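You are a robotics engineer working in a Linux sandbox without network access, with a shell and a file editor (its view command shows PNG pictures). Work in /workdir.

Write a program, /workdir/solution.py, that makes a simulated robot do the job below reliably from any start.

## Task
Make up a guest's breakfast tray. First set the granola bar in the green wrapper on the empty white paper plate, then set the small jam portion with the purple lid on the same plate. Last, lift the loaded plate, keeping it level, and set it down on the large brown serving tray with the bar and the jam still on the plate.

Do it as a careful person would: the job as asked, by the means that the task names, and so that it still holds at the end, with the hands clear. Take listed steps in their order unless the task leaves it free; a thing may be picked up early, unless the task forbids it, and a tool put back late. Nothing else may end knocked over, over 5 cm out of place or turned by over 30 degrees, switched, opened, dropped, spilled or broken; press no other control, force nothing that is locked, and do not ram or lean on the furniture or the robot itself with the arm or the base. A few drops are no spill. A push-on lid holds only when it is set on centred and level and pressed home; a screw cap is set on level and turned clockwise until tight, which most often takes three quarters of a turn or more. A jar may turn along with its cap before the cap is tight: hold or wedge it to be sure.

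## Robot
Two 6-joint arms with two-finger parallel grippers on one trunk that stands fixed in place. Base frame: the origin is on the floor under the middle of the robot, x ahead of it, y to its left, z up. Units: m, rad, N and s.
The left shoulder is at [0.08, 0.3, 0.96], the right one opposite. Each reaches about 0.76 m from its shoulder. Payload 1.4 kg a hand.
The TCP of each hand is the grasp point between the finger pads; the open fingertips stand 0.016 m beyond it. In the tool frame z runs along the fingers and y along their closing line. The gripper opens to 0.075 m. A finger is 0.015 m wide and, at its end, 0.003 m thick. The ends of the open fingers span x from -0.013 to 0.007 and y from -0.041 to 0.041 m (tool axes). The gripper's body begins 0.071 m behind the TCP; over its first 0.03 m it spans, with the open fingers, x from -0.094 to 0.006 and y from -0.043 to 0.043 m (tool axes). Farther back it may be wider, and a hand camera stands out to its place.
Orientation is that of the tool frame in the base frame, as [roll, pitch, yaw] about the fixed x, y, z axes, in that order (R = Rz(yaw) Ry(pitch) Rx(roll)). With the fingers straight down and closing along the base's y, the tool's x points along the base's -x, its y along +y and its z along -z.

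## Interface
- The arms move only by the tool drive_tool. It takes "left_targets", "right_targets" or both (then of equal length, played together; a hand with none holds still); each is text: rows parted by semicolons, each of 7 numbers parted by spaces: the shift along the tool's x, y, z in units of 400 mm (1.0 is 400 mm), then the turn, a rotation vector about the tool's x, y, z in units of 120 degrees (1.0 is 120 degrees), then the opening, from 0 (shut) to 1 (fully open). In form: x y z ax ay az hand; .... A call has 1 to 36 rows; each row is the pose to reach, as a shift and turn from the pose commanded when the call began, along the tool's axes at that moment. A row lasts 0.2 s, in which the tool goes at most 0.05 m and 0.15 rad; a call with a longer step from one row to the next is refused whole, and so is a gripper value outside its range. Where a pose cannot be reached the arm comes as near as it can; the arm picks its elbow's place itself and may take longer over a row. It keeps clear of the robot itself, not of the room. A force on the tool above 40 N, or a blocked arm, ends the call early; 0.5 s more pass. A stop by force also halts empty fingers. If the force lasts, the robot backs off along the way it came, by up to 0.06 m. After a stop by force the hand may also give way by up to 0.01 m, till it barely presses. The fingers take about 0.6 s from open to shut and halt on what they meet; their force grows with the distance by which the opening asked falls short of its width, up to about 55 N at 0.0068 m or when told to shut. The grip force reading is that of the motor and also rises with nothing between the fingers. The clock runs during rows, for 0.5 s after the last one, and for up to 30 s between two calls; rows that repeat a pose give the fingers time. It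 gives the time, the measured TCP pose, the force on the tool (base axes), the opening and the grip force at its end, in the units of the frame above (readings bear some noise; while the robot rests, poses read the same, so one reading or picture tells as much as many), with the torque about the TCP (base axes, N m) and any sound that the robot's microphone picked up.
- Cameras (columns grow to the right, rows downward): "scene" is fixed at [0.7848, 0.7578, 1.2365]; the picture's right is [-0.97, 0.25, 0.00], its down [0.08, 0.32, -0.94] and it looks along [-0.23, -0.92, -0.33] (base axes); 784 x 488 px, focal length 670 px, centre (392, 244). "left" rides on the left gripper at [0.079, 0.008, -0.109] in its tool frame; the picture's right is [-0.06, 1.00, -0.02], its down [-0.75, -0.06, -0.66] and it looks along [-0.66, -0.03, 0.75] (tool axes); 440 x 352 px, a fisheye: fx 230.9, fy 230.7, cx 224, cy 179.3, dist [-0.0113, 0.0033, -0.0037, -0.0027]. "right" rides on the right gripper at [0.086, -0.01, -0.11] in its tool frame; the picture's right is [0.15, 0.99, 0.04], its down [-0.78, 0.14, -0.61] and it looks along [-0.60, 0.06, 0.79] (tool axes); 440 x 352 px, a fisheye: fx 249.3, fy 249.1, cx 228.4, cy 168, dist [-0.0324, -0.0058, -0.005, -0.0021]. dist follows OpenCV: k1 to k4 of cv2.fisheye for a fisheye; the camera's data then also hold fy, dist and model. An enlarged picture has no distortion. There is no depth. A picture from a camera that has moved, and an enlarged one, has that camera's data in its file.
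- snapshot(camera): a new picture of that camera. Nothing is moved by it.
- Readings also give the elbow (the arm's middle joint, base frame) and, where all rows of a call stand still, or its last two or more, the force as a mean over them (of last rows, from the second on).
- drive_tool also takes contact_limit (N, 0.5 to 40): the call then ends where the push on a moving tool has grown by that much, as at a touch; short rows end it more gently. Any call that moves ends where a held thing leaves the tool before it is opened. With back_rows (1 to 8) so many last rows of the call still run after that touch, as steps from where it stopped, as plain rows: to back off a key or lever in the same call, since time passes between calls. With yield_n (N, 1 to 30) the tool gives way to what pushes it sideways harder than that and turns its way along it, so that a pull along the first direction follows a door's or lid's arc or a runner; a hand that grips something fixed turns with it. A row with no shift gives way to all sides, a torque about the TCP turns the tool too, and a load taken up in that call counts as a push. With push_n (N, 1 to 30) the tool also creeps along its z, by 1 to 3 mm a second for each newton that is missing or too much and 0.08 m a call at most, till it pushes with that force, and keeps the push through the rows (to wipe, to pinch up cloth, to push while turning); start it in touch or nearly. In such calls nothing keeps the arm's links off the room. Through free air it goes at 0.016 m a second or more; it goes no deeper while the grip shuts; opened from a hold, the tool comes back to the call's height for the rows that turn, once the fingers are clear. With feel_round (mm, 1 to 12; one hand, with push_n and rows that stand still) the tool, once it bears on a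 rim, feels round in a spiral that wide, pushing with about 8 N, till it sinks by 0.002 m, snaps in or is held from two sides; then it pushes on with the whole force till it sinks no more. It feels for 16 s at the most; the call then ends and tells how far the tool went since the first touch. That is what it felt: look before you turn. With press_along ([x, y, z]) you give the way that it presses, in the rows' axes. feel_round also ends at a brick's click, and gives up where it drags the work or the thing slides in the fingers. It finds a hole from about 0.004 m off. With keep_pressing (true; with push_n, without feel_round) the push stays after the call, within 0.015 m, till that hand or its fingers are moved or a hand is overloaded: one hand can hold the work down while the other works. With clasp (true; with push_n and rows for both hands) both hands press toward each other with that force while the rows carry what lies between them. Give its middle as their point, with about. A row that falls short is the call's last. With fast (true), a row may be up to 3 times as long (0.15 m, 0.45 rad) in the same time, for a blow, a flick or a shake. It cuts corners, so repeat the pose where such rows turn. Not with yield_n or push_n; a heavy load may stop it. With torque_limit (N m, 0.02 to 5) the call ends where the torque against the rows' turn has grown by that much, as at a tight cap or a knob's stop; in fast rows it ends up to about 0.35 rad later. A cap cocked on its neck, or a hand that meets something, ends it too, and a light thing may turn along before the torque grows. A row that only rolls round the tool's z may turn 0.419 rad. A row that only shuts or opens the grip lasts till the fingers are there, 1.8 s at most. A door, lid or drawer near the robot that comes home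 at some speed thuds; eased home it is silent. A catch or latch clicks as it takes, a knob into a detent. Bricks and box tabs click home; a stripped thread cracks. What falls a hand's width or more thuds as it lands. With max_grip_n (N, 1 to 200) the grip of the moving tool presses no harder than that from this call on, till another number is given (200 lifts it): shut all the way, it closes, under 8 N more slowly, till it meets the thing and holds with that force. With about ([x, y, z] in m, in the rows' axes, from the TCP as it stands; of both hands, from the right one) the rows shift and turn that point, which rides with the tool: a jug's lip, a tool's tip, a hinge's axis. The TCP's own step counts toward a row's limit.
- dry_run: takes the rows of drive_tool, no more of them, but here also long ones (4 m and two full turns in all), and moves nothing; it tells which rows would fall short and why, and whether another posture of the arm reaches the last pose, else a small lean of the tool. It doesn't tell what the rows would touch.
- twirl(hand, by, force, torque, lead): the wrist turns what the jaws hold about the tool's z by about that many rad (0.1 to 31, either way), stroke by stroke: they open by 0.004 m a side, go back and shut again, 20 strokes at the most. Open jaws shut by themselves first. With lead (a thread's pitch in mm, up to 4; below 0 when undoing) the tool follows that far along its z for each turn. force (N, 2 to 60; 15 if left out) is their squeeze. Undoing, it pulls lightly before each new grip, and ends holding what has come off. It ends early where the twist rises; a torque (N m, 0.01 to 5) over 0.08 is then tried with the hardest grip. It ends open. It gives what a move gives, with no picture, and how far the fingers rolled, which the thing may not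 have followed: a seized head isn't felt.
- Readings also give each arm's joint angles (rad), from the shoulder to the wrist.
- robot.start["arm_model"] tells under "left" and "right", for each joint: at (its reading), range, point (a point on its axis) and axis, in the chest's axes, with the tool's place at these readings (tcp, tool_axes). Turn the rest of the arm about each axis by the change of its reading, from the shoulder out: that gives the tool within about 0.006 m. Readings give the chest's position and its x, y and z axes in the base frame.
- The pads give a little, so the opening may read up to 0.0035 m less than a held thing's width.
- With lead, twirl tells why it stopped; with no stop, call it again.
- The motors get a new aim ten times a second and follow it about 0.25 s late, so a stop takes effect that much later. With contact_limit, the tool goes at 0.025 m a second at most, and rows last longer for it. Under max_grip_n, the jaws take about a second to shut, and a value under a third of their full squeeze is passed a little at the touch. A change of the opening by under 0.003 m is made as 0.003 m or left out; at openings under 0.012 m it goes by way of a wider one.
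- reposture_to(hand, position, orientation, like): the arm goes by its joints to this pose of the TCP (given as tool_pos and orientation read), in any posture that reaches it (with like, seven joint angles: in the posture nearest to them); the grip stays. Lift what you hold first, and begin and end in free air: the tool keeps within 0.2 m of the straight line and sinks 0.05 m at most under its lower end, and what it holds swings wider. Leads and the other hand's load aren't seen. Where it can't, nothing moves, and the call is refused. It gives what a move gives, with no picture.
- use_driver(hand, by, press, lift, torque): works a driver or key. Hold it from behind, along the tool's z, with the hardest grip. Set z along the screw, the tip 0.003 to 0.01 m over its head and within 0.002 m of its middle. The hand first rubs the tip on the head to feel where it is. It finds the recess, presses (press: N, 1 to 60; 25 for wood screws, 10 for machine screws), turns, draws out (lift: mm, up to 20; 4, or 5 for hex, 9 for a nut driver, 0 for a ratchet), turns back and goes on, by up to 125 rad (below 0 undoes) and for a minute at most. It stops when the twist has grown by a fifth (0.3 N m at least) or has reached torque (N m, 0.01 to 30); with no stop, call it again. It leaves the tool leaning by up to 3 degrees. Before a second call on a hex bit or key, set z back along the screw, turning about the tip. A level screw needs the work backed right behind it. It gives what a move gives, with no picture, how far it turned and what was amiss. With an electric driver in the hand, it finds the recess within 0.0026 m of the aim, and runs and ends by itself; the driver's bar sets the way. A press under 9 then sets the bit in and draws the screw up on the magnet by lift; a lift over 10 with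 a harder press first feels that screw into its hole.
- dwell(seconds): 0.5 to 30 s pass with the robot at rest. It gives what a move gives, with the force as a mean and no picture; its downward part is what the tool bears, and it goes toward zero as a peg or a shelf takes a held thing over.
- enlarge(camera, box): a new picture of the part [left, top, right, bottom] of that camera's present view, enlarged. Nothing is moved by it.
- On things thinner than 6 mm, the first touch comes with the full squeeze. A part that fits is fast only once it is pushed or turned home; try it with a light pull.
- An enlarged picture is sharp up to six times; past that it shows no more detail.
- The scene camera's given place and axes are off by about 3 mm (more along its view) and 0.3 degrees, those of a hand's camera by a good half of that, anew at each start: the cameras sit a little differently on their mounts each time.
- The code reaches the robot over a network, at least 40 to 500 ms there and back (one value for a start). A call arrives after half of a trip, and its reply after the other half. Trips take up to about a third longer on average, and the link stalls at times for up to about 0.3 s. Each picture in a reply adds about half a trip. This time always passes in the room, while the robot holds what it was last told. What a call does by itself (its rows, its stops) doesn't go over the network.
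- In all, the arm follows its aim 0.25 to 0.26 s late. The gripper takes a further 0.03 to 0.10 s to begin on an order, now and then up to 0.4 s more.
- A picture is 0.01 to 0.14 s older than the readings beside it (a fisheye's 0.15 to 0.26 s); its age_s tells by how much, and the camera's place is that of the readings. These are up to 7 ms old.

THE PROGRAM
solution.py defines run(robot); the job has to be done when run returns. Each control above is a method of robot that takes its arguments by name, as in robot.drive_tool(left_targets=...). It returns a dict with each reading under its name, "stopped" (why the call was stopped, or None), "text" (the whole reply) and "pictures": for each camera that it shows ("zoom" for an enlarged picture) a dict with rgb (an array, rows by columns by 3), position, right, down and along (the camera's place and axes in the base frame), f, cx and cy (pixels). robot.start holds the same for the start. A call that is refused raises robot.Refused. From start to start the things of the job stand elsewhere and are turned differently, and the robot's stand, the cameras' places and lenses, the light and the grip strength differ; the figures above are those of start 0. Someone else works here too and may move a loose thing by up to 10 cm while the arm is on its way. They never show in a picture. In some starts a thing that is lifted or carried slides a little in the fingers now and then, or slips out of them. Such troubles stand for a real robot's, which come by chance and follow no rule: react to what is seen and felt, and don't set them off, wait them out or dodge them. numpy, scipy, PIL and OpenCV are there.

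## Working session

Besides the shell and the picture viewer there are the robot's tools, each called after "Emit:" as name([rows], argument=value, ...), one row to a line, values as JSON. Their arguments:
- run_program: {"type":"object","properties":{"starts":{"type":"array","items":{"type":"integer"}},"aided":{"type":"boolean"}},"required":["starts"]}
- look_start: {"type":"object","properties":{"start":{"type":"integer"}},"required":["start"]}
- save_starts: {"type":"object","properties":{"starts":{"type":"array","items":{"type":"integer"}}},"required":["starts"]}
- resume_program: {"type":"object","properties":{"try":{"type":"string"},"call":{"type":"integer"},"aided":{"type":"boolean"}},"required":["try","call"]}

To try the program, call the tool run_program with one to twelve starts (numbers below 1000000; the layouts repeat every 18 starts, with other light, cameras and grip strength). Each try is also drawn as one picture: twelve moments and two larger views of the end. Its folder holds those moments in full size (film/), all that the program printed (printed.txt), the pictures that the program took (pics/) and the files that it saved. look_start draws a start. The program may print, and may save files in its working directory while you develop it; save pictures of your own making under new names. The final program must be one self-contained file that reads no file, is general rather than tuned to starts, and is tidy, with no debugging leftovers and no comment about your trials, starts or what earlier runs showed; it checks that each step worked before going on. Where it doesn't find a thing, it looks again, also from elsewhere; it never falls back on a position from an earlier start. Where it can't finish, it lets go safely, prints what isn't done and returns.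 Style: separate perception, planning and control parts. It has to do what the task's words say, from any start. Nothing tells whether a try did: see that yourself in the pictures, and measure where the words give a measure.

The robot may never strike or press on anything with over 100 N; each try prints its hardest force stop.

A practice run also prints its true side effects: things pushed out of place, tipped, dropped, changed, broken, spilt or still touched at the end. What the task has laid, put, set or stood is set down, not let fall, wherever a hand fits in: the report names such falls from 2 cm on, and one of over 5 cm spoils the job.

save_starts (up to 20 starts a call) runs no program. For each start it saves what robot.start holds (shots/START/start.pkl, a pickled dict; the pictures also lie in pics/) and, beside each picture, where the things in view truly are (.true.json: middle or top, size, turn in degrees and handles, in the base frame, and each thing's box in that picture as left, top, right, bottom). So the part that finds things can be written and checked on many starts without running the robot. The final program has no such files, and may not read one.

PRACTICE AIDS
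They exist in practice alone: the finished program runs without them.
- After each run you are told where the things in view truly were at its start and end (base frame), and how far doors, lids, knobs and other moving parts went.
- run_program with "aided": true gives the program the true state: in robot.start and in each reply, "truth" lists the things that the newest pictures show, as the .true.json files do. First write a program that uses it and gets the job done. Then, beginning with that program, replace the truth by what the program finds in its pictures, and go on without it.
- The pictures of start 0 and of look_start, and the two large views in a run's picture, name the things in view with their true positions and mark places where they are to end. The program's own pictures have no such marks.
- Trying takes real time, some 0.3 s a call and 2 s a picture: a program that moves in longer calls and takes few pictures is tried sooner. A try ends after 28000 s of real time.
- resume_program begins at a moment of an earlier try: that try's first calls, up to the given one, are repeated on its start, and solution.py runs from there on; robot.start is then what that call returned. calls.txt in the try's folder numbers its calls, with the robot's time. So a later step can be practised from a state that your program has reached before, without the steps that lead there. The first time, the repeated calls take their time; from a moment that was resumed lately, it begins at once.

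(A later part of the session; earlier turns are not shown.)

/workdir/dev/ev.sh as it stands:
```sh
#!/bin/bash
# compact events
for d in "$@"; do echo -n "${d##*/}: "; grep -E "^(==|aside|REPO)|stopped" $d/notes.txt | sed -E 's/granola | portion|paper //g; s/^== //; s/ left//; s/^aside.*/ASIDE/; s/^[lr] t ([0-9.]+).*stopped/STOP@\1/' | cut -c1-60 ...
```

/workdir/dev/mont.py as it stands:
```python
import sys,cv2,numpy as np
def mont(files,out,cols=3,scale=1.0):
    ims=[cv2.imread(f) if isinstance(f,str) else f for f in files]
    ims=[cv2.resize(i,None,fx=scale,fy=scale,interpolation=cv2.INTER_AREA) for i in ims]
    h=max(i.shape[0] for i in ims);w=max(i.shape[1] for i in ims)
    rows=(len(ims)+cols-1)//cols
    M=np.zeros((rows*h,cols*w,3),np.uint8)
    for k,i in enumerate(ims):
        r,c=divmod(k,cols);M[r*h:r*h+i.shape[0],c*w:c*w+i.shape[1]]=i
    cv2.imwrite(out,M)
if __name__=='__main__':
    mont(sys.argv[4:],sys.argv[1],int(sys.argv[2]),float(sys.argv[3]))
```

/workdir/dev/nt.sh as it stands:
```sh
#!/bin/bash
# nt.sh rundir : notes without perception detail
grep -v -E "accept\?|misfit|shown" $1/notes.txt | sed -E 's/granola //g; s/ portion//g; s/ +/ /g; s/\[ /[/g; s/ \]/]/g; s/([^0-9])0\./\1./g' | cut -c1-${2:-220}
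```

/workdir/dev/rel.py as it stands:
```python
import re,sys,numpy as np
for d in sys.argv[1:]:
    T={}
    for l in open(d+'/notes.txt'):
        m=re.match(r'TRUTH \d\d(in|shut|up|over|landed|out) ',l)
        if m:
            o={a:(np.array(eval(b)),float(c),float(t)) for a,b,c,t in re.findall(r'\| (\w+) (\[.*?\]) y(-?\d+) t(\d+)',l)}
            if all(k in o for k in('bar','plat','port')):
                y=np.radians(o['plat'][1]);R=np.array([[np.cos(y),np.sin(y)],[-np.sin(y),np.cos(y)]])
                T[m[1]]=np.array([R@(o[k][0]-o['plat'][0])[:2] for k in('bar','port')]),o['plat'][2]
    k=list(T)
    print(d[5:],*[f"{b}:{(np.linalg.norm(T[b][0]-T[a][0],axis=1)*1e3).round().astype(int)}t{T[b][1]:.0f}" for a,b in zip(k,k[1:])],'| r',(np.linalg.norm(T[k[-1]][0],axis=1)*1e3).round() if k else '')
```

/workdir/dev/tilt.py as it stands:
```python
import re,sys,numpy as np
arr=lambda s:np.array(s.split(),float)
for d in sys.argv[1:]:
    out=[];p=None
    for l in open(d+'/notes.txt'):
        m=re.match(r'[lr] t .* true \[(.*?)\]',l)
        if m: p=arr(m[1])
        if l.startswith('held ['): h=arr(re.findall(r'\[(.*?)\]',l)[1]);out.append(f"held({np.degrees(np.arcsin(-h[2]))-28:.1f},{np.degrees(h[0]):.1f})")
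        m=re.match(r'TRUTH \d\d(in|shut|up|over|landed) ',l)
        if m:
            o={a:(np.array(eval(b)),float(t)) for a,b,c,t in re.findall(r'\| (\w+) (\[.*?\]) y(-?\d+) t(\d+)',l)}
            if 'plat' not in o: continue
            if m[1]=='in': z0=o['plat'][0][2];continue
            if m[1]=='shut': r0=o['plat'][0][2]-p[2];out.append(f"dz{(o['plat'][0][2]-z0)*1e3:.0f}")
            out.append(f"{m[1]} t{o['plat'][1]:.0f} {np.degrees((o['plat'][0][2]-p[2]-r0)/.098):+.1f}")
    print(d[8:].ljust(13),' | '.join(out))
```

```bash
cd /workdir/dev; ./ev.sh ../runs/044_* | cut -c1-200; python3 rel.py ../runs/044_*; cat > hts.py <<'EOF'
import re,sys,numpy as np
for d in sys.argv[1:]:
    out=[];z0=None
    for l in open(d+'/notes.txt'):
        m=re.match(r'TRUTH \d\d(\w+) ',l)
        if not m: continue
        o={a:np.array(eval(b)) for a,b,c,t in re.findall(r'\| (\w+) (\[.*?\]) y(-?\d+) t(\d+)',l)}
        if z0 is None: z0={k:v.copy() for k,v in o.items()};tr=z0.get('tray')
        if m[1]=='held': out.append('h%.0f'%max((o[k][2]-z0[k][2])*1e3 for k in ('bar','port') if k in o and k in z0))
        if m[1] in('up','over') and 'plat' in o: out.append(m[1]+'%.0f'%((o['plat'][2]-z0['plat'][2])*1e3))
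        if 'tray' in o and tr is not None and np.abs(o['tray']-tr).max()>0: out.append(f'[tray@{m[1]}]');tr=o['tray']
    print(d[8:].ljust(13),*out)
EOF
python3 hts.py ../runs/044_*
```

```text
044_start120: bar;put bar;jam;put jam;plate right;put plate;
044_start126: bar;put bar;jam;put jam;plate right;put plate;
044_start127: bar;put bar;jam;jam;put jam;plate right;put plate;
044_start128: bar;put bar;STOP@39.3 in row 9 (left hand): the held thing the tool; the;bar;put bar;STOP@81.7 in row 8 (left hand): the held thing the tool; the;jam;put jam;plate right;put plate;
044_start129: bar;STOP@38.9 in row 7 (left hand): the held thing the tool; the;bar;put bar;jam;put jam;plate right;put plate;
044_start130: bar;put bar;jam;put jam;plate right;put plate;
044_start131: bar;put bar;jam;ASIDE;jam;put jam;plate right;put plate;
044_start132: bar;put bar;jam;put jam;plate right;put plate;
044_start133: bar;put bar;jam;put jam;plate right;put plate;
044_start40: bar;put bar;jam;put jam;plate right;put plate;
044_start41: bar;put bar;jam;ASIDE;jam;STOP@100 in row 6 (left hand): the held thing the tool; the ;jam;put jam;plate right;put plate;
044_start43: bar;put bar;jam;STOP@83.9 in row 7 (left hand): the held thing the tool; the;jam;put jam;plate right;put plate;
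ns/044_start120 shut:[1 1]t0 up:[0 0]t1 over:[1 1]t2 landed:[1 1]t1 out:[0 0]t0 | r [28. 31.]
ns/044_start126 shut:[ 1 12]t3 up:[0 0]t2 over:[1 1]t2 landed:[0 0]t4 out:[1 1]t0 | r [27. 31.]
ns/044_start127 shut:[1 1]t0 up:[1 1]t0 over:[1 1]t1 landed:[1 1]t2 out:[0 1]t0 | r [25. 36.]
ns/044_start128 shut:[2 1]t2 up:[6 8]t10 over:[1 1]t10 landed:[2 1]t2 out:[0 0]t0 | r [48. 47.]
ns/044_start129 shut:[1 2]t1 up:[1 1]t2 over:[1 2]t5 landed:[1 2]t5 out:[0 1]t0 | r [28. 30.]
ns/044_start130 shut:[0 1]t1 up:[1 0]t2 over:[1 0]t6 landed:[1 1]t5 out:[0 0]t0 | r [24. 43.]
ns/044_start131 shut:[2 1]t1 up:[1 1]t2 over:[1 1]t4 landed:[1 1]t3 out:[0 0]t0 | r [24. 32.]
ns/044_start132 shut:[1 7]t2 up:[0 0]t3 over:[2 1]t3 landed:[1 1]t2 out:[1 1]t0 | r [33. 21.]
ns/044_start133 shut:[1 1]t1 up:[1 1]t1 over:[1 2]t3 landed:[0 1]t1 out:[1 1]t0 | r [27. 43.]
ns/044_start40 shut:[5 2]t1 up:[1 0]t3 over:[1 1]t3 landed:[1 1]t4 out:[0 1]t0 | r [22. 29.]
ns/044_start41 shut:[5 2]t1 up:[1 1]t3 over:[1 1]t2 landed:[1 0]t3 out:[0 1]t0 | r [21. 33.]
ns/044_start43 shut:[0 4]t2 up:[0 1]t2 over:[1 1]t2 landed:[0 1]t3 out:[1 1]t0 | r [26. 43.]
044_start120  h43 h43 up30 over35
044_start126  h34 h34 up33 over38
044_start127  h43 h50 up32 over43
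044_start128  h38 h27 h28 up19 over29 [tray@out]
044_start129  h49 h51 up29 over38 [tray@landed]
044_start130  h44 h32 up32 over34 [tray@landed]
044_start131  h45 h47 up35 over46 [tray@landed]
044_start132  h33 h47 up33 over30
044_start133  h41 h31 up32 over42 [tray@out]
044_start40   h29 h33 up33 over49
044_start41   h45 h42 up32 over44 [tray@landed]
044_start43   h46 h33 up28 over42 [tray@out]
```

```bash
cd /workdir/dev; python3 tilt.py ../runs/044_*; for s in 128 129 130; do ./nt.sh ../runs/044_start$s 170 | sed -n '/== put plate/,/landed/p' | grep -E "^r t|hand" | cut -c1-130 | head -9; grep "held shown" ../runs/044_start$s/notes.txt; done; R=../runs/044_start; python3 mont.py m1.png 4 1.1 $(for s in 128 129 130; do for n in $(grep -E "LOOK [0-9]+ hand" $R$s/notes.txt | awk '{print $2}'); do echo $R$s/look$n.jpg; done; done); python3 mont.py m2.png 3 .7 ${R}128/close_*{shut,up,over}.jpg ${R}130/close_*{up,over,landed}.jpg
```

```text
044_start120  dz0 | shut t0 +0.0 | up t1 -1.4 | held(-0.2,-0.4) | held(0.2,-0.2) | over t2 -0.8 | landed t1 +1.3
044_start126  dz3 | shut t3 +0.0 | up t2 -1.1 | held(-0.7,2.3) | held(-0.5,2.3) | over t2 +0.6 | landed t4 +3.7
044_start127  dz0 | shut t0 +0.0 | up t0 -0.8 | held(-0.0,0.3) | held(0.2,0.2) | over t1 +1.4 | landed t2 +3.3
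044_start128  dz2 | shut t2 +0.0 | up t10 -9.0 | held(-0.2,-0.3) | held(-8.7,-3.3) | over t10 -8.5 | landed t2 +1.9
044_start129  dz1 | shut t1 +0.0 | up t2 -2.8 | held(0.2,0.0) | held(-3.4,3.1) | over t5 -3.8 | landed t5 +5.3
044_start130  dz1 | shut t1 +0.0 | up t2 -1.8 | held(-0.2,-0.1) | held(-8.4,-1.0) | over t6 -4.6 | landed t5 +7.5
044_start131  dz2 | shut t1 +0.0 | up t2 -0.5 | held(-0.1,-0.1) | held(-0.6,-2.6) | over t4 +3.3 | landed t3 +6.0
044_start132  dz2 | shut t2 +0.0 | up t3 -1.7 | held(-0.4,-2.7) | held(-0.8,-3.0) | over t3 -4.0 | landed t2 -0.1
044_start133  dz1 | shut t1 +0.0 | up t1 -0.9 | held(0.9,-1.5) | held(0.2,-0.1) | over t3 -1.3 | landed t1 +1.6
044_start40   dz2 | shut t1 +0.0 | up t3 -1.1 | held(-1.4,-1.9) | held(-1.1,-2.2) | over t3 +4.6 | landed t4 +6.7
044_start41   dz2 | shut t1 +0.0 | up t3 -1.8 | held(-1.3,-2.0) | held(-1.4,-1.9) | over t2 +4.1 | landed t3 +6.5
044_start43   dz2 | shut t2 +0.0 | up t2 -3.0 | held(-0.6,1.2) | held(-0.7,1.5) | over t2 -0.8 | landed t3 +3.4
r t 156.8 true [.5348 -.0827 .9161] lag [-5.6 -2.7 -14.3] F [1.4 -.4 -2.4] elb 2.058 2.05 w .0052 3
r t 157.7 true [.5337 -.0828 .916] lag [-6.7 -2.8 -16.7] F [2.1 .2 -5.1] elb 2.058 2.04 w .0052 3.2
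r t 158.5 true [.5331 -.0831 .9178] lag [-7.3 -3.1 -17.3] F [1. 1.1 -3.7] elb 2.058 2.04 w .0052 2.9
LOOK 17 hand err [. . .] +- [.2 .2 1.] | plate [.535 -.085 .91 1.549 1. -3.12 25.357]
r t 165.8 true [.6605 -.375 .927] lag [-5.7 3.1 -4.5] F [-8.3 -1.2 -.4] elb 1.239 1.21 w .0056 2.9
LOOK 19 hand err [. . .] +- [.2 .2 1.] | plate [.666 -.377 .92 -4.392 1. 23.086 28.543]
r t 170.9 true [.663 -.3788 .9018] lag [-4.7 -.9 .9] F [-.2 -1.4 .] elb 1.372 1.35 w .0056 2.9
r t 171.9 true [.6654 -.379 .8947] lag [-4.7 -1.6 6.8] F [-6.3 -1.2 3.] elb 1.368 1.33 w .0056 4.1
r t 172.7 true [.6674 -.3788 .8916] lag [-3.8 -1.9 7.7] F [-5.6 -.5 2.7] elb 1.358 1.33 w .0056 3.9
held shown 0.5833 traced 0.2908
held shown 0.55 traced 0.4675
r t 182.3 true [.4973 .0232 .9099] lag [-5.5 -2.9 -21.6] F [3.3 3.3 -4.4] elb 1.888 1.87 w .0026 8.8
r t 183.5 true [.4968 .0221 .9166] lag [-6. -4. -24.5] F [.6 -.7 -3.] elb 1.881 1.86 w .0026 8.5
r t 184.5 true [.4964 .0218 .9193] lag [-6.4 -4.3 -24.7] F [.7 -1. -3.] elb 1.88 1.85 w .0026 8.6
LOOK 15 hand err [. . .] +- [.2 .2 1.] | plate [.498 .019 .925 -2.033 1. -6.619 23.846]
r t 194.5 true [.5658 -.2972 .93] lag [-4.9 .9 -10.4] F [-4.8 -1.5 .] elb 1.817 1.79 w .0023 6.3
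LOOK 17 hand err [. . .] +- [.2 .2 1.] | plate [.567 -.301 .933 1.521 1. 18.668 24.418]
r t 203.3 true [.5674 -.3009 .8945] lag [-5.9 -2.4 -10.9] F [-3.8 -1.4 2.3] elb 1.803 1.78 w .0023 6.9
r t 204.5 true [.5707 -.3008 .8902] lag [-5.6 -3.5 -2.2] F [-6.3 -2.1 2.8] elb 1.789 1.77 w .0021 5.5
r t 205.6 true [.5724 -.3005 .8903] lag [-5.2 -4.4 1.9] F [-2.1 -.6 3.6] elb 1.785 1.76 w .0021 5.7
held shown 0.6 traced 0.3965
held shown 0.6333 traced 0.5015
r t 158.4 true [.4924 .0042 .9123] lag [-2.7 -4. -17.4] F [.4 -.8 -3.] elb 1.946 1.94 w .0035 5.6
r t 159.4 true [.4929 .0054 .9188] lag [-2.2 -2.8 -16.3] F [-.1 -.2 -3.2] elb 1.937 1.93 w .0035 4.7
LOOK 16 hand err [. . .] +- [.2 .2 1.] | plate [.494 .005 .928 -5.886 1. -11.779 22.253]
r t 168.2 true [.6255 -.3117 .9256] lag [-5.1 1.9 -5.8] F [-5.3 -.5 -.4] elb 1.944 1.93 w .0038 6.8
LOOK 18 hand err [. . .] +- [.2 .2 1.] | plate [.63 -.311 .935 -1.301 1. -3.329 33.926]
r t 177.7 true [.6251 -.3121 .8995] lag [-1.6 -. -2.7] F [.3 1.1 1.2] elb 2.049 2.05 w .0038 6.9
r t 178.8 true [.6258 -.3119 .8895] lag [-1.6 .1 .3] F [.5 .5 2.1] elb 2.049 2.05 w .0038 7.1
r t 179.8 true [.6269 -.3127 .8899] lag [-1. -.6 4.7] F [-1.8 .6 3.6] elb 2.049 2.04 w .0038 7.4
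r t 180.9 true [.6278 -.3122 .8902] lag [-.1 -.1 9.] F [-5.1 -.9 4.2] elb 2.049 2.04 w .0038 6.2
held shown 0.6 traced 0.3262
held shown 0.6667 traced 0.5709
```

View /workdir/dev/m1.png

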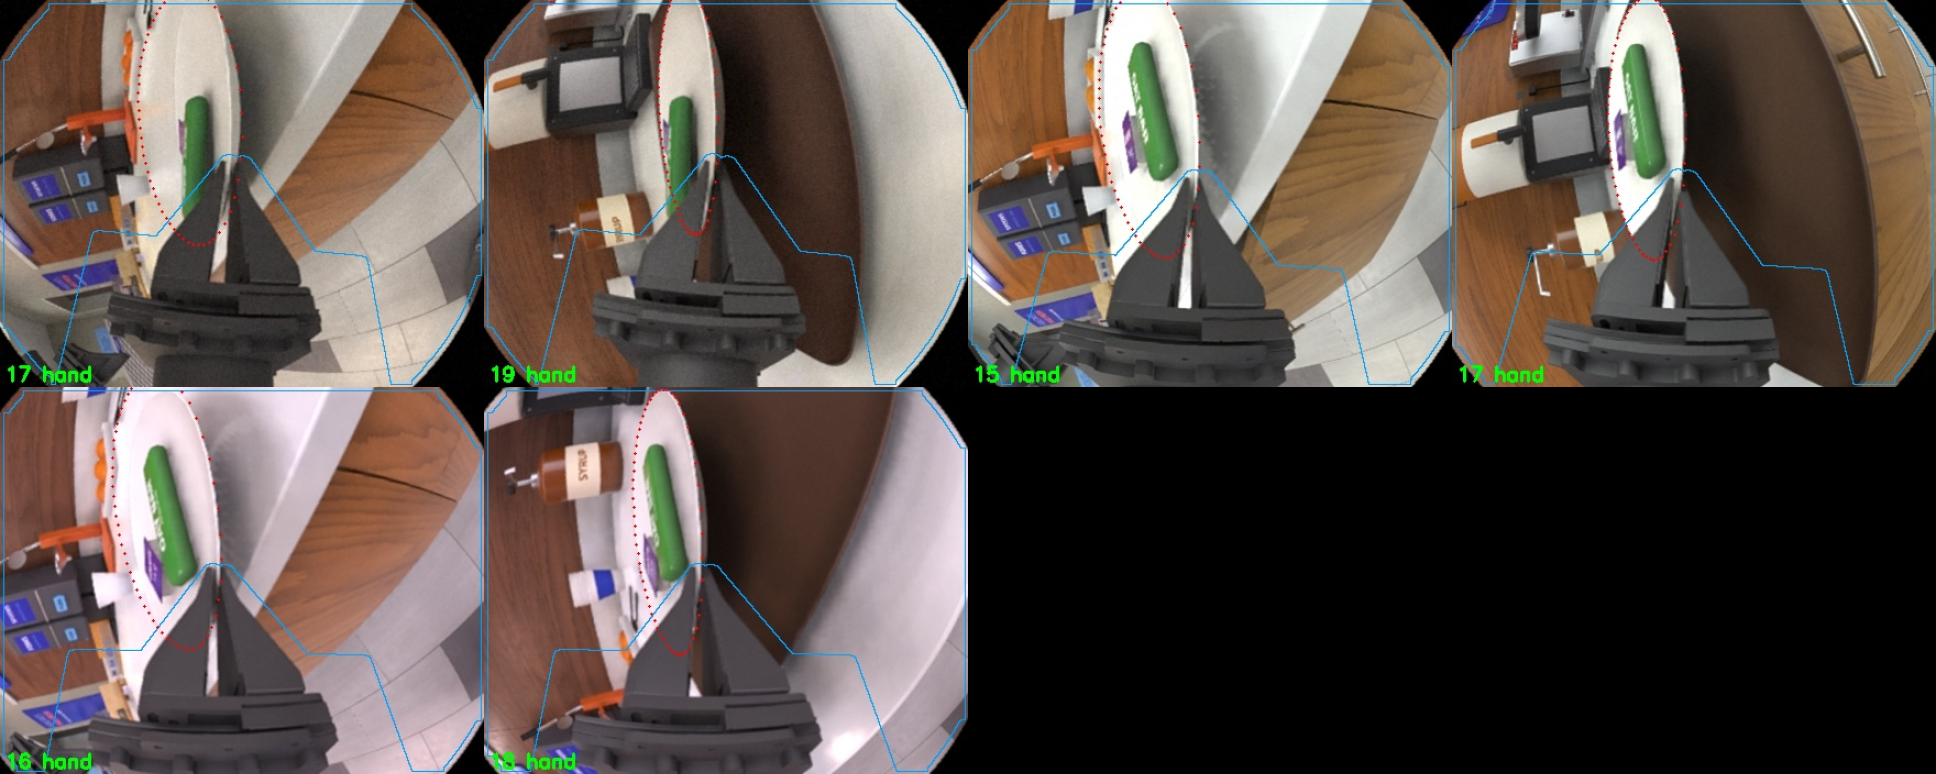

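View /workdir/dev/m2.png

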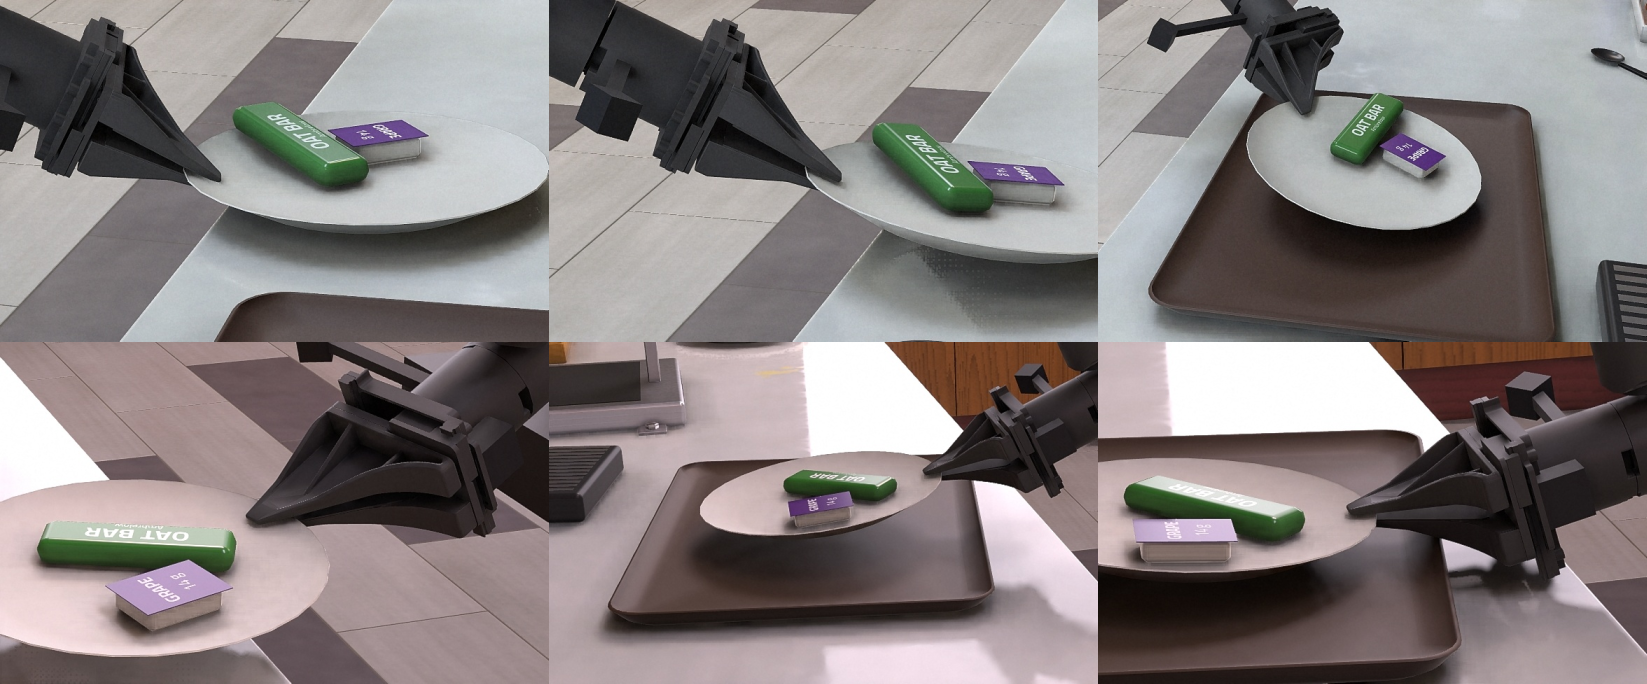

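```bash
cd /workdir/dev && ls && wc -l src/*.py && cat src/e_control.py
```

```text
build.sh
cam.py
cams.py
chk.py
e1.py
e2.py
e3.py
e4.py
e5.py
ed.py
ev.sh
explib.py
hts.py
kin.py
lib.py
m1.png
m2.png
mk.sh
mont.py
nt.sh
o1.txt
o2.txt
p1.py
p2.py
pin.py
pin2.py
reach.py
rel.py
sm.sh
src
src_v1
src_v2
t1.pkl
t1.py
t10.py
t11.py
t12.py
t13.pkl
t13.py
t14.py
t15.py
t16.py
t17.py
t2.py
t3.py
t4.py
t5.py
t6.py
t7.py
t8.py
t9.py
tab.py
tilt.py
x1.py
x2.py
x3.py
x4.py
x4_base.py
x5.py
x6.py
x7.py
x7_base.py
  144 src/a_geometry.py
  256 src/b_perception.py
  321 src/c_world.py
  290 src/d_planning.py
  134 src/e_control.py
  337 src/f_task.py
   65 src/y_debug.py
 1547 total
# ======================================================================================
# Control
# ======================================================================================

BRISK, STEADY, GENTLE = 0.03, 0.018, 0.008    # mean metres a row
FOOD_GRIP, PLATE_GRIP = 5.0, 7.0              # newtons; a hard pinch would flick a plate that slides
LEAST_SAG, MOST_SAG = 0.012, 0.03             # how far under its command the joints' friction may leave a hand


class Arm:
    """Moves one arm. Poses given to it and by it are true ones, as far as its camera has told."""

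    def __init__(self, robot, side, world):
        self.robot, self.side = robot, side
        self.kinematics = Kinematics(robot.start, side)
        self.eye = Eye(side, [3 * DEG, 3 * DEG, 0.015])
        self.take(robot.start)
        self.command, self.opening, self.sag = self.reading, FULL_OPENING, LEAST_SAG
        self.joints_at_last_look = self.joints
        self.seen = set()       # what its camera has shown since a hand last touched anything
        camera = self.reading.inverse()(robot.start["pictures"][side]["position"])
        self.plan = Planner(world, self.kinematics, self.eye, camera)

    def take(self, reply):
        axes = Rotation.from_euler("xyz", reply[f"{self.side}_orientation"]).as_matrix()
        self.reading = Pose(np.array(reply[f"{self.side}_tool_pos"]), axes)
        self.joints = np.array(reply[f"{self.side}_joint angles"])[Kinematics.JOINTS]
        self.width, self.squeeze = reply[f"{self.side}_gripper_width"], reply[f"{self.side}_finger_force"]

    def holds(self, least_width):
        return self.opening == 0 and self.width > least_width and self.squeeze > 1.5

    @property
    def pose(self):
        return self.eye.truly(self.reading)

    def within_reach(self, pose):
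        """The pose, drawn in toward the shoulder as far as needed."""
        pulls = np.arange(0, 0.15, 0.0005)[:, None] * heading(bearing(self.kinematics.base - pose(self.kinematics.wrist)))
        slack = self.kinematics.slack(pose.p + pulls, pose.R)
        return pose.shifted(pulls[np.argmax(np.minimum(slack, LEAST_SLACK))])

    def drive(self, command, speed=BRISK, opening=None, rest=0, **options):
        """Ease the commanded pose along a straight line. Tells whether the robot ran it to its end."""
        self.opening = self.opening if opening is None else opening
        line = np.linspace(0, 1, 21)
        path = [self.within_reach(self.command.toward(command, part)) for part in line]
        effort = np.cumsum([0] + [1e-6 + a.distance(b) for a, b in zip(path, path[1:])])
        count = min(int(np.ceil(effort[-1] / speed)), 36 - rest)
        clock = np.minimum(np.arange(1, count + rest + 1) / count, 1)
        rows = []
        for part in np.interp(clock ** 2 * (3 - 2 * clock) * effort[-1], effort, line):
            aim = self.within_reach(self.command.toward(command, part))
            step = self.command.inverse() @ aim
            numbers = [*step.p / 0.4, *rotvec(step.R) / (120 * DEG), np.clip(self.opening / FULL_OPENING, 0, 1)]
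            rows.append(" ".join(f"{n:.6f}" for n in numbers))
        reply = self.robot.drive_tool(**{f"{self.side}_targets": "; ".join(rows)}, **options)
        self.take(reply)
        trace(self.side[0], "t", reply["t"], "true", self.pose.p, "lag", ((self.reading.p - aim.p) * 1e3).round(1), "F", np.array(reply[f"{self.side}_force"]), "elb", self.joints[2], round(float(self.kinematics.solve(aim.p, aim.R)[0][2]), 2), "w", self.width, reply[f"{self.side}_finger_force"], *[f"{k}: {v}" for k, v in reply.items() if v and not k.startswith(("left_", "right_", "chest", "t", "pictures", "stops so", "left joints", "right joints", "stopped in"))])  #DBG
        self.command = self.reading if reply["stopped"] or "out of reach" in reply["text"] else aim
        return not reply["stopped"]

    def move(self, pose, speed=BRISK, opening=None):
        return self.drive(self.eye.as_read(pose), speed, opening)

    def travel(self, pose, opening):
        """Go to a pose in free air; by the joints, if the straight way ends short or in an odd posture."""
        goal = self.eye.as_read(pose)
        posture = self.kinematics.solve(goal.p, goal.R)[0]
        self.drive(goal, BRISK, opening)
        if np.abs(self.joints - posture).max() > 0.3:
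            self.take(self.robot.reposture_to(hand=self.side, position=goal.p.tolist(),
                                              orientation=Rotation.from_matrix(goal.R).as_euler("xyz").tolist(),
                                              like=np.insert(posture, 2, 0).tolist()))
            self.command = goal
            trace("REPOSTURE")  #DBG

    def rise(self, height):
        """Go straight up, if the hand is lower than this."""
        if self.pose.p[2] < height - 0.015:
            self.drive(self.command.shifted((height - self.pose.p[2]) * UP), STEADY)

    def settle(self, pose, tolerance=0.003, rounds=2):
        """Make up for the distance by which the soft joints rest off their command."""
        goal = self.eye.as_read(pose)
        for _ in range(rounds):
            miss, twist = goal.p - self.reading.p, rotvec(goal.R @ self.reading.R.T)
            if np.linalg.norm(miss) < tolerance or np.linalg.norm(self.command.p - goal.p) > 0.02:
                break
            self.drive(Pose(self.command.p + 0.85 * miss, turn(0.85 * twist) @ self.command.R), GENTLE)

    def carry(self, pose, speed=STEADY):
        """Take a load to a pose, aiming high by as much as the hand may sink. Tells whether nothing stopped it."""
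        for _ in range(3):
            done = self.move(pose.shifted(self.sag * UP), speed)
            low = pose.p[2] - self.pose.p[2]
            if not done or low < 0.002:
                break
            self.sag, speed = min(self.sag + low, MOST_SAG), GENTLE
        return done

    def grip(self, opening, force=None):
        """Move the fingers and wait for them."""
        self.drive(self.command, opening=opening, rest=1, **({"max_grip_n": force} if force else {}))
        self.sag = LEAST_SAG

    def touch_down(self, pose, press=-0.002):
        """Lower the hand onto a surface expected at this pose, till it no longer follows its command.

        It then rests there, with the command `press` metres deeper than a bare touch needs.
        Gives how much higher than expected the surface was.
        """
        goal = self.eye.as_read(pose)
        lag, step, free = 0.007, max(self.command.p[2] - goal.p[2] - 0.003, 0.004), True
        while self.command.p[2] > goal.p[2] - 0.035:
            before = self.reading.p[2]
            sideways = np.clip(0.5 * (goal.p - self.reading.p), -0.003, 0.003) * [free, free, 0]
            finished = self.drive(self.command.shifted(sideways - step * UP), GENTLE)
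            behind = self.reading.p[2] - self.command.p[2]
            free = before - self.reading.p[2] > 0.0012 and behind < 0.012
            lag = behind if free else lag
            if not finished or behind > max(lag + 0.006, 0.007):
                break
            step = 0.004
        level = self.reading.p[2]
        trace("touched", (self.reading.p - goal.p) * 1e3)  #DBG
        for _ in range(4):
            excess = level - lag - press - self.command.p[2]
            if excess < 0.001 or self.reading.p[2] > level + 0.001:
                break
            self.drive(self.command.shifted(min(excess, 0.005) * UP), GENTLE)
        return level - goal.p[2]
```

```bash
cd /workdir/dev && cat src/f_task.py
```

```text
# ======================================================================================
# The job
# ======================================================================================

ATTEMPTS = 16           # at handling a thing, in the whole job
LOOKS = 7               # on one approach
IN_THE_WAY = 0.012      # a hand that touches this much too high has come down on something else
PINCHED_RIM = 0.0012    # the least opening that the fingers read with the plate between them
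PINCH_SINK = 0.005


class Unfinished(Exception):
    """A step of the job cannot be done."""


class Job:
    def __init__(self, robot):
        self.robot = robot
        self.world = world = World(robot.start["chest position"][2])
        self.arms = [Arm(robot, side, world) for side in ("left", "right")]
        self.scene = Eye("scene", [0.3 * DEG, 0.3 * DEG, 0.04])
        self.steps = [(world.bar, world.plate), (world.jam, world.plate), (world.plate, world.tray)]
        self.steps_done = 0
        self.last_arm = self.tray_in_scene = None

    def carry_out(self):
        """Work on the first step that is not seen to hold, till all of them are."""
        self.survey()
        attempts = 0
        while self.steps_done < len(self.steps):
            thing, dish = self.steps[self.steps_done]
            arm = self.locate(thing, dish)
            built_upon = any(self.world.lies_on(*step) for step in self.steps[self.steps_done + 1:])
            if self.world.lies_on(thing, dish, wholly=not built_upon):
                self.steps_done += 1
                continue
            attempts += 1
            if attempts > ATTEMPTS:
                raise Unfinished(f"the {thing.name} does not get onto the {dish.name}")
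            trace("==", thing.name, arm.side)  #DBG
            if thing is self.world.plate:
                self.serve(arm)
            else:
                self.load(arm, thing)
            self.steps_done, self.last_arm = 0, arm
            for arm in self.arms:
                arm.seen.clear()

    def give_up(self):
        """Set down whatever is held, and take the hands away."""
        for arm in self.arms:
            with suppress(self.robot.Refused):
                if arm.holds(PINCHED_RIM):
                    arm.touch_down(arm.pose.shifted(-0.015 * UP))
                    self.draw_out(arm)
                self.stand_back(arm)

    # ---- looking ----

    def look_from_scene(self, wanted, ignored=()):
        view = View(self.robot.snapshot(camera="scene")["pictures"]["scene"])
        return self.world.read(view, self.scene, np.array([*WORK_MIDDLE, self.world.counter]), wanted, ignored)

    def survey(self):
        """A first look from the scene camera. The size of the dishes in it tells how high the counter is."""
        world = self.world
        for thing in self.look_from_scene([world.plate, world.tray]):
            thing.state[Z] -= self.scene.error[2]
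        world.counter -= self.scene.error[2]
        self.scene.error[2] = 0

    def watch_tray(self, follow):
        """Note where the scene camera sees the tray; if asked, follow a move made since that note."""
        world, tray = self.world, self.world.tray
        believed = tray.state.copy()
        now = tray.state if self.look_from_scene([tray], [world.plate, *world.food]) else None
        if not follow:
            self.tray_in_scene = now
        elif now is not None and self.tray_in_scene is not None:
            moved = now - self.tray_in_scene
            trace("tray moved", moved)  #DBG
            if span(moved) > 0.03:
                believed[[X, Y, YAW]] += moved[[X, Y, YAW]]
                self.tray_in_scene = now
        tray.state = believed

    def hand_view(self, arm, grasp=None):
        """A picture from a hand's camera, with the gripper and what it holds marked as being in the way."""
        view = View(self.robot.snapshot(camera=arm.side)["pictures"][arm.side])
        for part in (*finger_points(FINGER, arm.width), PALM):
            view.hide(arm.reading(part))
        if grasp:
            view.hide((arm.reading @ grasp.held)(grasp.corners * [1.1, 1, 1]))
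        return view

    def look(self, arm, wanted, ignored=(), grasp=None):
        """Update the world from a hand's camera. Gives the things seen."""
        arm.eye.age(np.abs(arm.joints - arm.joints_at_last_look).max())
        arm.joints_at_last_look = arm.joints
        return self.world.read(self.hand_view(arm, grasp), arm.eye, arm.reading.p, wanted, ignored)

    def stand_back(self, arm, yaw=0.0):
        """Take an empty hand up to its lookout."""
        lookout = arm.plan.lookout(yaw)
        if arm.pose.distance(lookout) > 0.04:
            arm.rise(self.world.counter + 0.1)
            arm.travel(lookout, RIM_OPENING)

    def find(self, arm, things):
        """Look out for things with one hand, from several places if need be. Tells whether all were seen."""
        for swing in np.array([0, 20, -20, 45, -45]) * DEG:
            missing = things - arm.seen
            if not missing:
                break
            for other in set(self.arms) - {arm}:
                self.stand_back(other)
            places = [thing.place for thing in missing if thing.state is not None] or [np.array([*WORK_MIDDLE, 0])]
            self.stand_back(arm, np.clip(arm.plan.outward(np.mean(places, axis=0)) + swing, -55 * DEG, 55 * DEG))
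            beneath = {dish for thing, dish in self.steps if self.world.lies_on(thing, dish)}
            arm.seen |= self.look(arm, missing | beneath)
        return things <= arm.seen

    def locate(self, thing, dish):
        """Find a thing and the dish that it is to go on. Gives the arm to take it there."""
        pair = {thing, dish}

        def stretch(arm):
            return max((span(t.place - arm.kinematics.base) for t in pair if t.state is not None), default=0)

        checking = self.world.lies_on(thing, dish)
        for arm in sorted(self.arms, key=lambda arm: 0 if checking and arm is self.last_arm else stretch(arm)):
            if self.find(arm, pair):
                nearest = min(self.arms, key=stretch)
                return nearest if not self.world.lies_on(thing, dish) and self.find(nearest, pair) else arm
        unseen = [t.name for t in (thing, dish) if not all(t in arm.seen for arm in self.arms)]
        raise Unfinished("cannot find the " + " or the ".join(unseen))

    # ---- the food ----

    def load(self, arm, food):
        """Set a piece of food on the plate; or, where it lies too far off or askew for that, make it lie handier."""
        grasp = self.close_in(arm, food)
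        if grasp is None:
            return
        if grasp.opening == 0:
            self.draw_nearer(arm, food, grasp)
        elif self.pick_up(arm, grasp):
            trace("== put", food.name)  #DBG
            self.set_down(arm, food, grasp)

    def close_in(self, arm, food):
        """Bring the fingers just over a piece of food, under the hand's camera. Gives the grasp, or None."""
        grasp, distance, doubted = arm.plan.approach(food), 1, None
        for _ in range(LOOKS):
            if grasp is None or distance > 2:
                break
            aim = grasp.pose
            stand_off = aim.shifted((0.02 + 0.04 * distance) * UP - 0.045 * distance * aim.R[:, 2] * [1, 1, 0])
            arm.rise(stand_off.p[2] - 0.01)
            arm.move(stand_off, opening=grasp.opening)
            if food not in self.look(arm, [food]):
                distance += 1
                continue
            grasp = arm.plan.approach(food, grasp)
            if grasp is None or span(grasp.pose.p - aim.p) > 0.02 or grasp.pose.distance(aim) > 0.06:
                continue
            hover = grasp.pose.shifted(0.024 * UP)
            arm.move(hover, STEADY, grasp.opening)
            arm.settle(hover, 0.004)
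            seen_twice = doubted is not None and span(food.place - doubted) < 0.01
            if seen_twice or Reader(self.hand_view(arm), arm.eye, arm.reading.p, self.world.counter).still_there(food):
                return grasp
            doubted = food.place.copy()
        return None

    def draw_nearer(self, arm, food, grasp):
        """Slide a piece of food along with the fingertips hooked over it."""
        way = arm.plan.drag(food, grasp)
        arm.touch_down(grasp.pose, press=0.006)
        closeup(self.robot, arm.pose.p, "press")  #DBG
        arm.drive(arm.command.shifted(way), GENTLE)
        arm.drive(arm.command.shifted(0.03 * UP - 0.012 * unit(way)), GENTLE)
        closeup(self.robot, arm.pose.p, "drawn")  #DBG

    def pick_up(self, arm, grasp):
        """Feel down to what the food lies on, grip it lightly and lift it. Tells whether it is held."""
        higher = arm.touch_down(grasp.pose)
        if higher > IN_THE_WAY:
            return False
        closeup(self.robot, arm.pose.p, "down")  #DBG
        arm.eye.error[2] -= higher
        arm.grip(0, FOOD_GRIP)
        width = grasp.size[1]
        if abs(arm.width - width) < 0.012 and arm.carry(arm.plan.carried(grasp.pose, grasp), GENTLE) and arm.holds(width / 2):
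            closeup(self.robot, arm.pose.p, "held")  #DBG
            return True
        arm.grip(grasp.opening)
        return False

    def set_down(self, arm, food, grasp):
        """Set held food on the plate or, if the hold will not do for that, aside; and let go.

        Where it touches too high, the other piece is taken to lie under it, and another spot is tried.
        """
        will_do = grasp.firm or self.world.lies_on(food, self.world.plate)
        for tries_left in (2, 1, 0):
            goal = self.carry_to_plate(arm, food, grasp) if will_do else None
            if self.lower(arm, grasp, goal or arm.plan.set_aside(food, grasp)) < IN_THE_WAY or not tries_left:
                break
            for hidden in self.world.load_of(self.world.plate):
                hidden.state[:2] = (arm.pose @ grasp.held).p[:2]
            arm.carry(arm.plan.carried(arm.pose, grasp), GENTLE)
        if arm.holds(grasp.size[1] / 2):
            closeup(self.robot, arm.pose.p, "set")  #DBG
            arm.grip(arm.width + RELEASE)
        food.state[:2] = (arm.pose @ grasp.held).p[:2]
        food.state[YAW] += rotvec(arm.pose.R @ grasp.pose.R.T)[2]

    def carry_to_plate(self, arm, food, grasp):
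        """Carry held food low to the plate and look where that is now. Gives the pose to set it down, or None."""
        goal = arm.plan.set_down(food, grasp)
        for _ in range(3):
            aim = goal
            if aim is None or not arm.carry(arm.plan.short_of(aim, grasp)):
                break
            self.look(arm, [self.world.plate], [food], grasp)
            goal = arm.plan.set_down(food, grasp, aim)
            if goal and span(goal.p - aim.p) < 0.03:
                break
        return goal

    def lower(self, arm, grasp, goal):
        """Lower held food till it touches, unless it has slipped out. Gives how much too high it came to rest."""
        if arm.holds(grasp.size[1] / 2) and arm.carry(arm.plan.carried(goal, grasp)):
            arm.move(goal.shifted(0.02 * UP), GENTLE)
            arm.settle(goal.shifted(0.02 * UP), 0.004)
        return arm.touch_down(goal) if arm.holds(grasp.size[1] / 2) else 0

    # ---- the plate ----

    def serve(self, arm):
        """Take the loaded plate by its rim and set it on the tray."""
        self.watch_tray(follow=False)
        grip = self.face_plate(arm)
        if grip:
            self.pinch_rim(arm, *grip)
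            if arm.holds(PINCHED_RIM):
                trace("== put plate")  #DBG
                self.put_plate(arm, arm.pose.inverse() @ self.world.plate.pose)
            self.draw_out(arm)

    def face_plate(self, arm):
        """Bring the open fingers down before the plate's rim. Gives the pose for the grip and the way in, or None."""
        world = self.world
        grip, close, doubted = arm.plan.rim_grip(), False, False
        for _ in range(LOOKS):
            if grip is None:
                break
            aim, inward = grip
            stand_off = aim.shifted(0.02 * UP - 0.04 * inward if close else 0.08 * UP - 0.06 * inward)
            arm.rise(stand_off.p[2])
            arm.move(stand_off, STEADY if close else BRISK, RIM_OPENING)
            if world.plate in self.look(arm, [world.plate], ignored=world.food):
                grip = arm.plan.rim_grip(aim.R)
                steady = grip is not None and span(grip[0].p - aim.p) < 0.015
                if steady and close:
                    return grip
                close, doubted = steady, doubted and steady
            elif not close:
                break
            elif doubted:       # it has just been seen again from higher up, and had not moved
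                return grip
            else:
                close, doubted = False, True
        return None

    def pinch_rim(self, arm, pose, inward):
        """Slide the fingers over the rim and shut them by small steps.

        The hand sinks as they shut, but so that the lower finger meets the rim first: the upper one would tip the plate.
        """
        arm.move(pose.shifted(0.002 * UP - 0.028 * inward), GENTLE)
        arm.settle(pose.shifted(0.001 * UP - 0.026 * inward), 0.002)
        arm.drive(arm.command.shifted(pose.p - arm.pose.p - 0.003 * UP), GENTLE)
        trace("miss", (arm.pose.p - pose.p) * 1e3)  #DBG
        closeup(self.robot, arm.pose.p + 0.04 * inward, "in")  #DBG
        for opening in (0.018, 0.011, 0.007, 0.0035):
            too_high = arm.pose.p[2] - (pose.p[2] - PINCH_SINK)
            arm.drive(arm.command.shifted(-0.6 * too_high * UP), GENTLE, opening, max_grip_n=PLATE_GRIP)
        arm.grip(0, PLATE_GRIP)
        closeup(self.robot, arm.pose.p + 0.04 * inward, "shut")  #DBG

    def put_plate(self, arm, held):
        """Lift the pinched plate, carry it level and low to the tray, and set it down there.

        `held` is its pose in tool axes.
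        """
        source, aim = arm.pose, None
        arm.carry(source.dipped(-LOADED_DROOP, source.p).shifted(CARRY_HEIGHT * UP), GENTLE)
        closeup(self.robot, arm.pose.p, "up")  #DBG
        for _ in range(LOOKS):
            if not arm.holds(PINCHED_RIM):
                break
            held = self.world.read_held_plate(self.hand_view(arm), arm.reading, held)
            trace("held", held.p, held.R[:, 2])  #DBG
            self.watch_tray(follow=True)
            goal = arm.plan.landing(held, aim) or source
            if aim and span(goal.p - aim.p) < 0.02:
                closeup(self.robot, (arm.pose @ held).p, "over", 0.25)  #DBG
                arm.move(goal.shifted(0.016 * UP), GENTLE)
                break
            aim = goal
            arm.carry(aim.shifted((CARRY_HEIGHT - TRAY_FLOOR) * UP))
        if arm.holds(PINCHED_RIM):
            arm.touch_down(goal)
        self.world.carry_plate(arm.pose(held.p))
        closeup(self.robot, arm.pose.p, "landed")  #DBG

    def draw_out(self, arm):
        """Open the fingers, raise the wrist over any rim behind them, and draw them back."""
        tip, along = arm.command(0.016 * UP), arm.command.R[:, 2]
        arm.grip(arm.width + 0.0185)
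        arm.drive(arm.command.dipped(10 * DEG, tip).shifted(0.004 * UP), GENTLE)
        arm.drive(arm.command.shifted(-0.04 * along), GENTLE)
        closeup(self.robot, arm.pose.p, "out")  #DBG


def run(robot):
    job = Job(robot)
    try:
        job.carry_out()
        print("Done: the plate stands on the tray with the granola bar and the jam on it.")
    except (Unfinished, robot.Refused) as trouble:
        job.give_up()
        print(f"Stopped: {trouble}.")
        for thing, dish in job.steps[job.steps_done:]:
            print(f"Not done, or not seen to be: the {thing.name} on the {dish.name}.")
```

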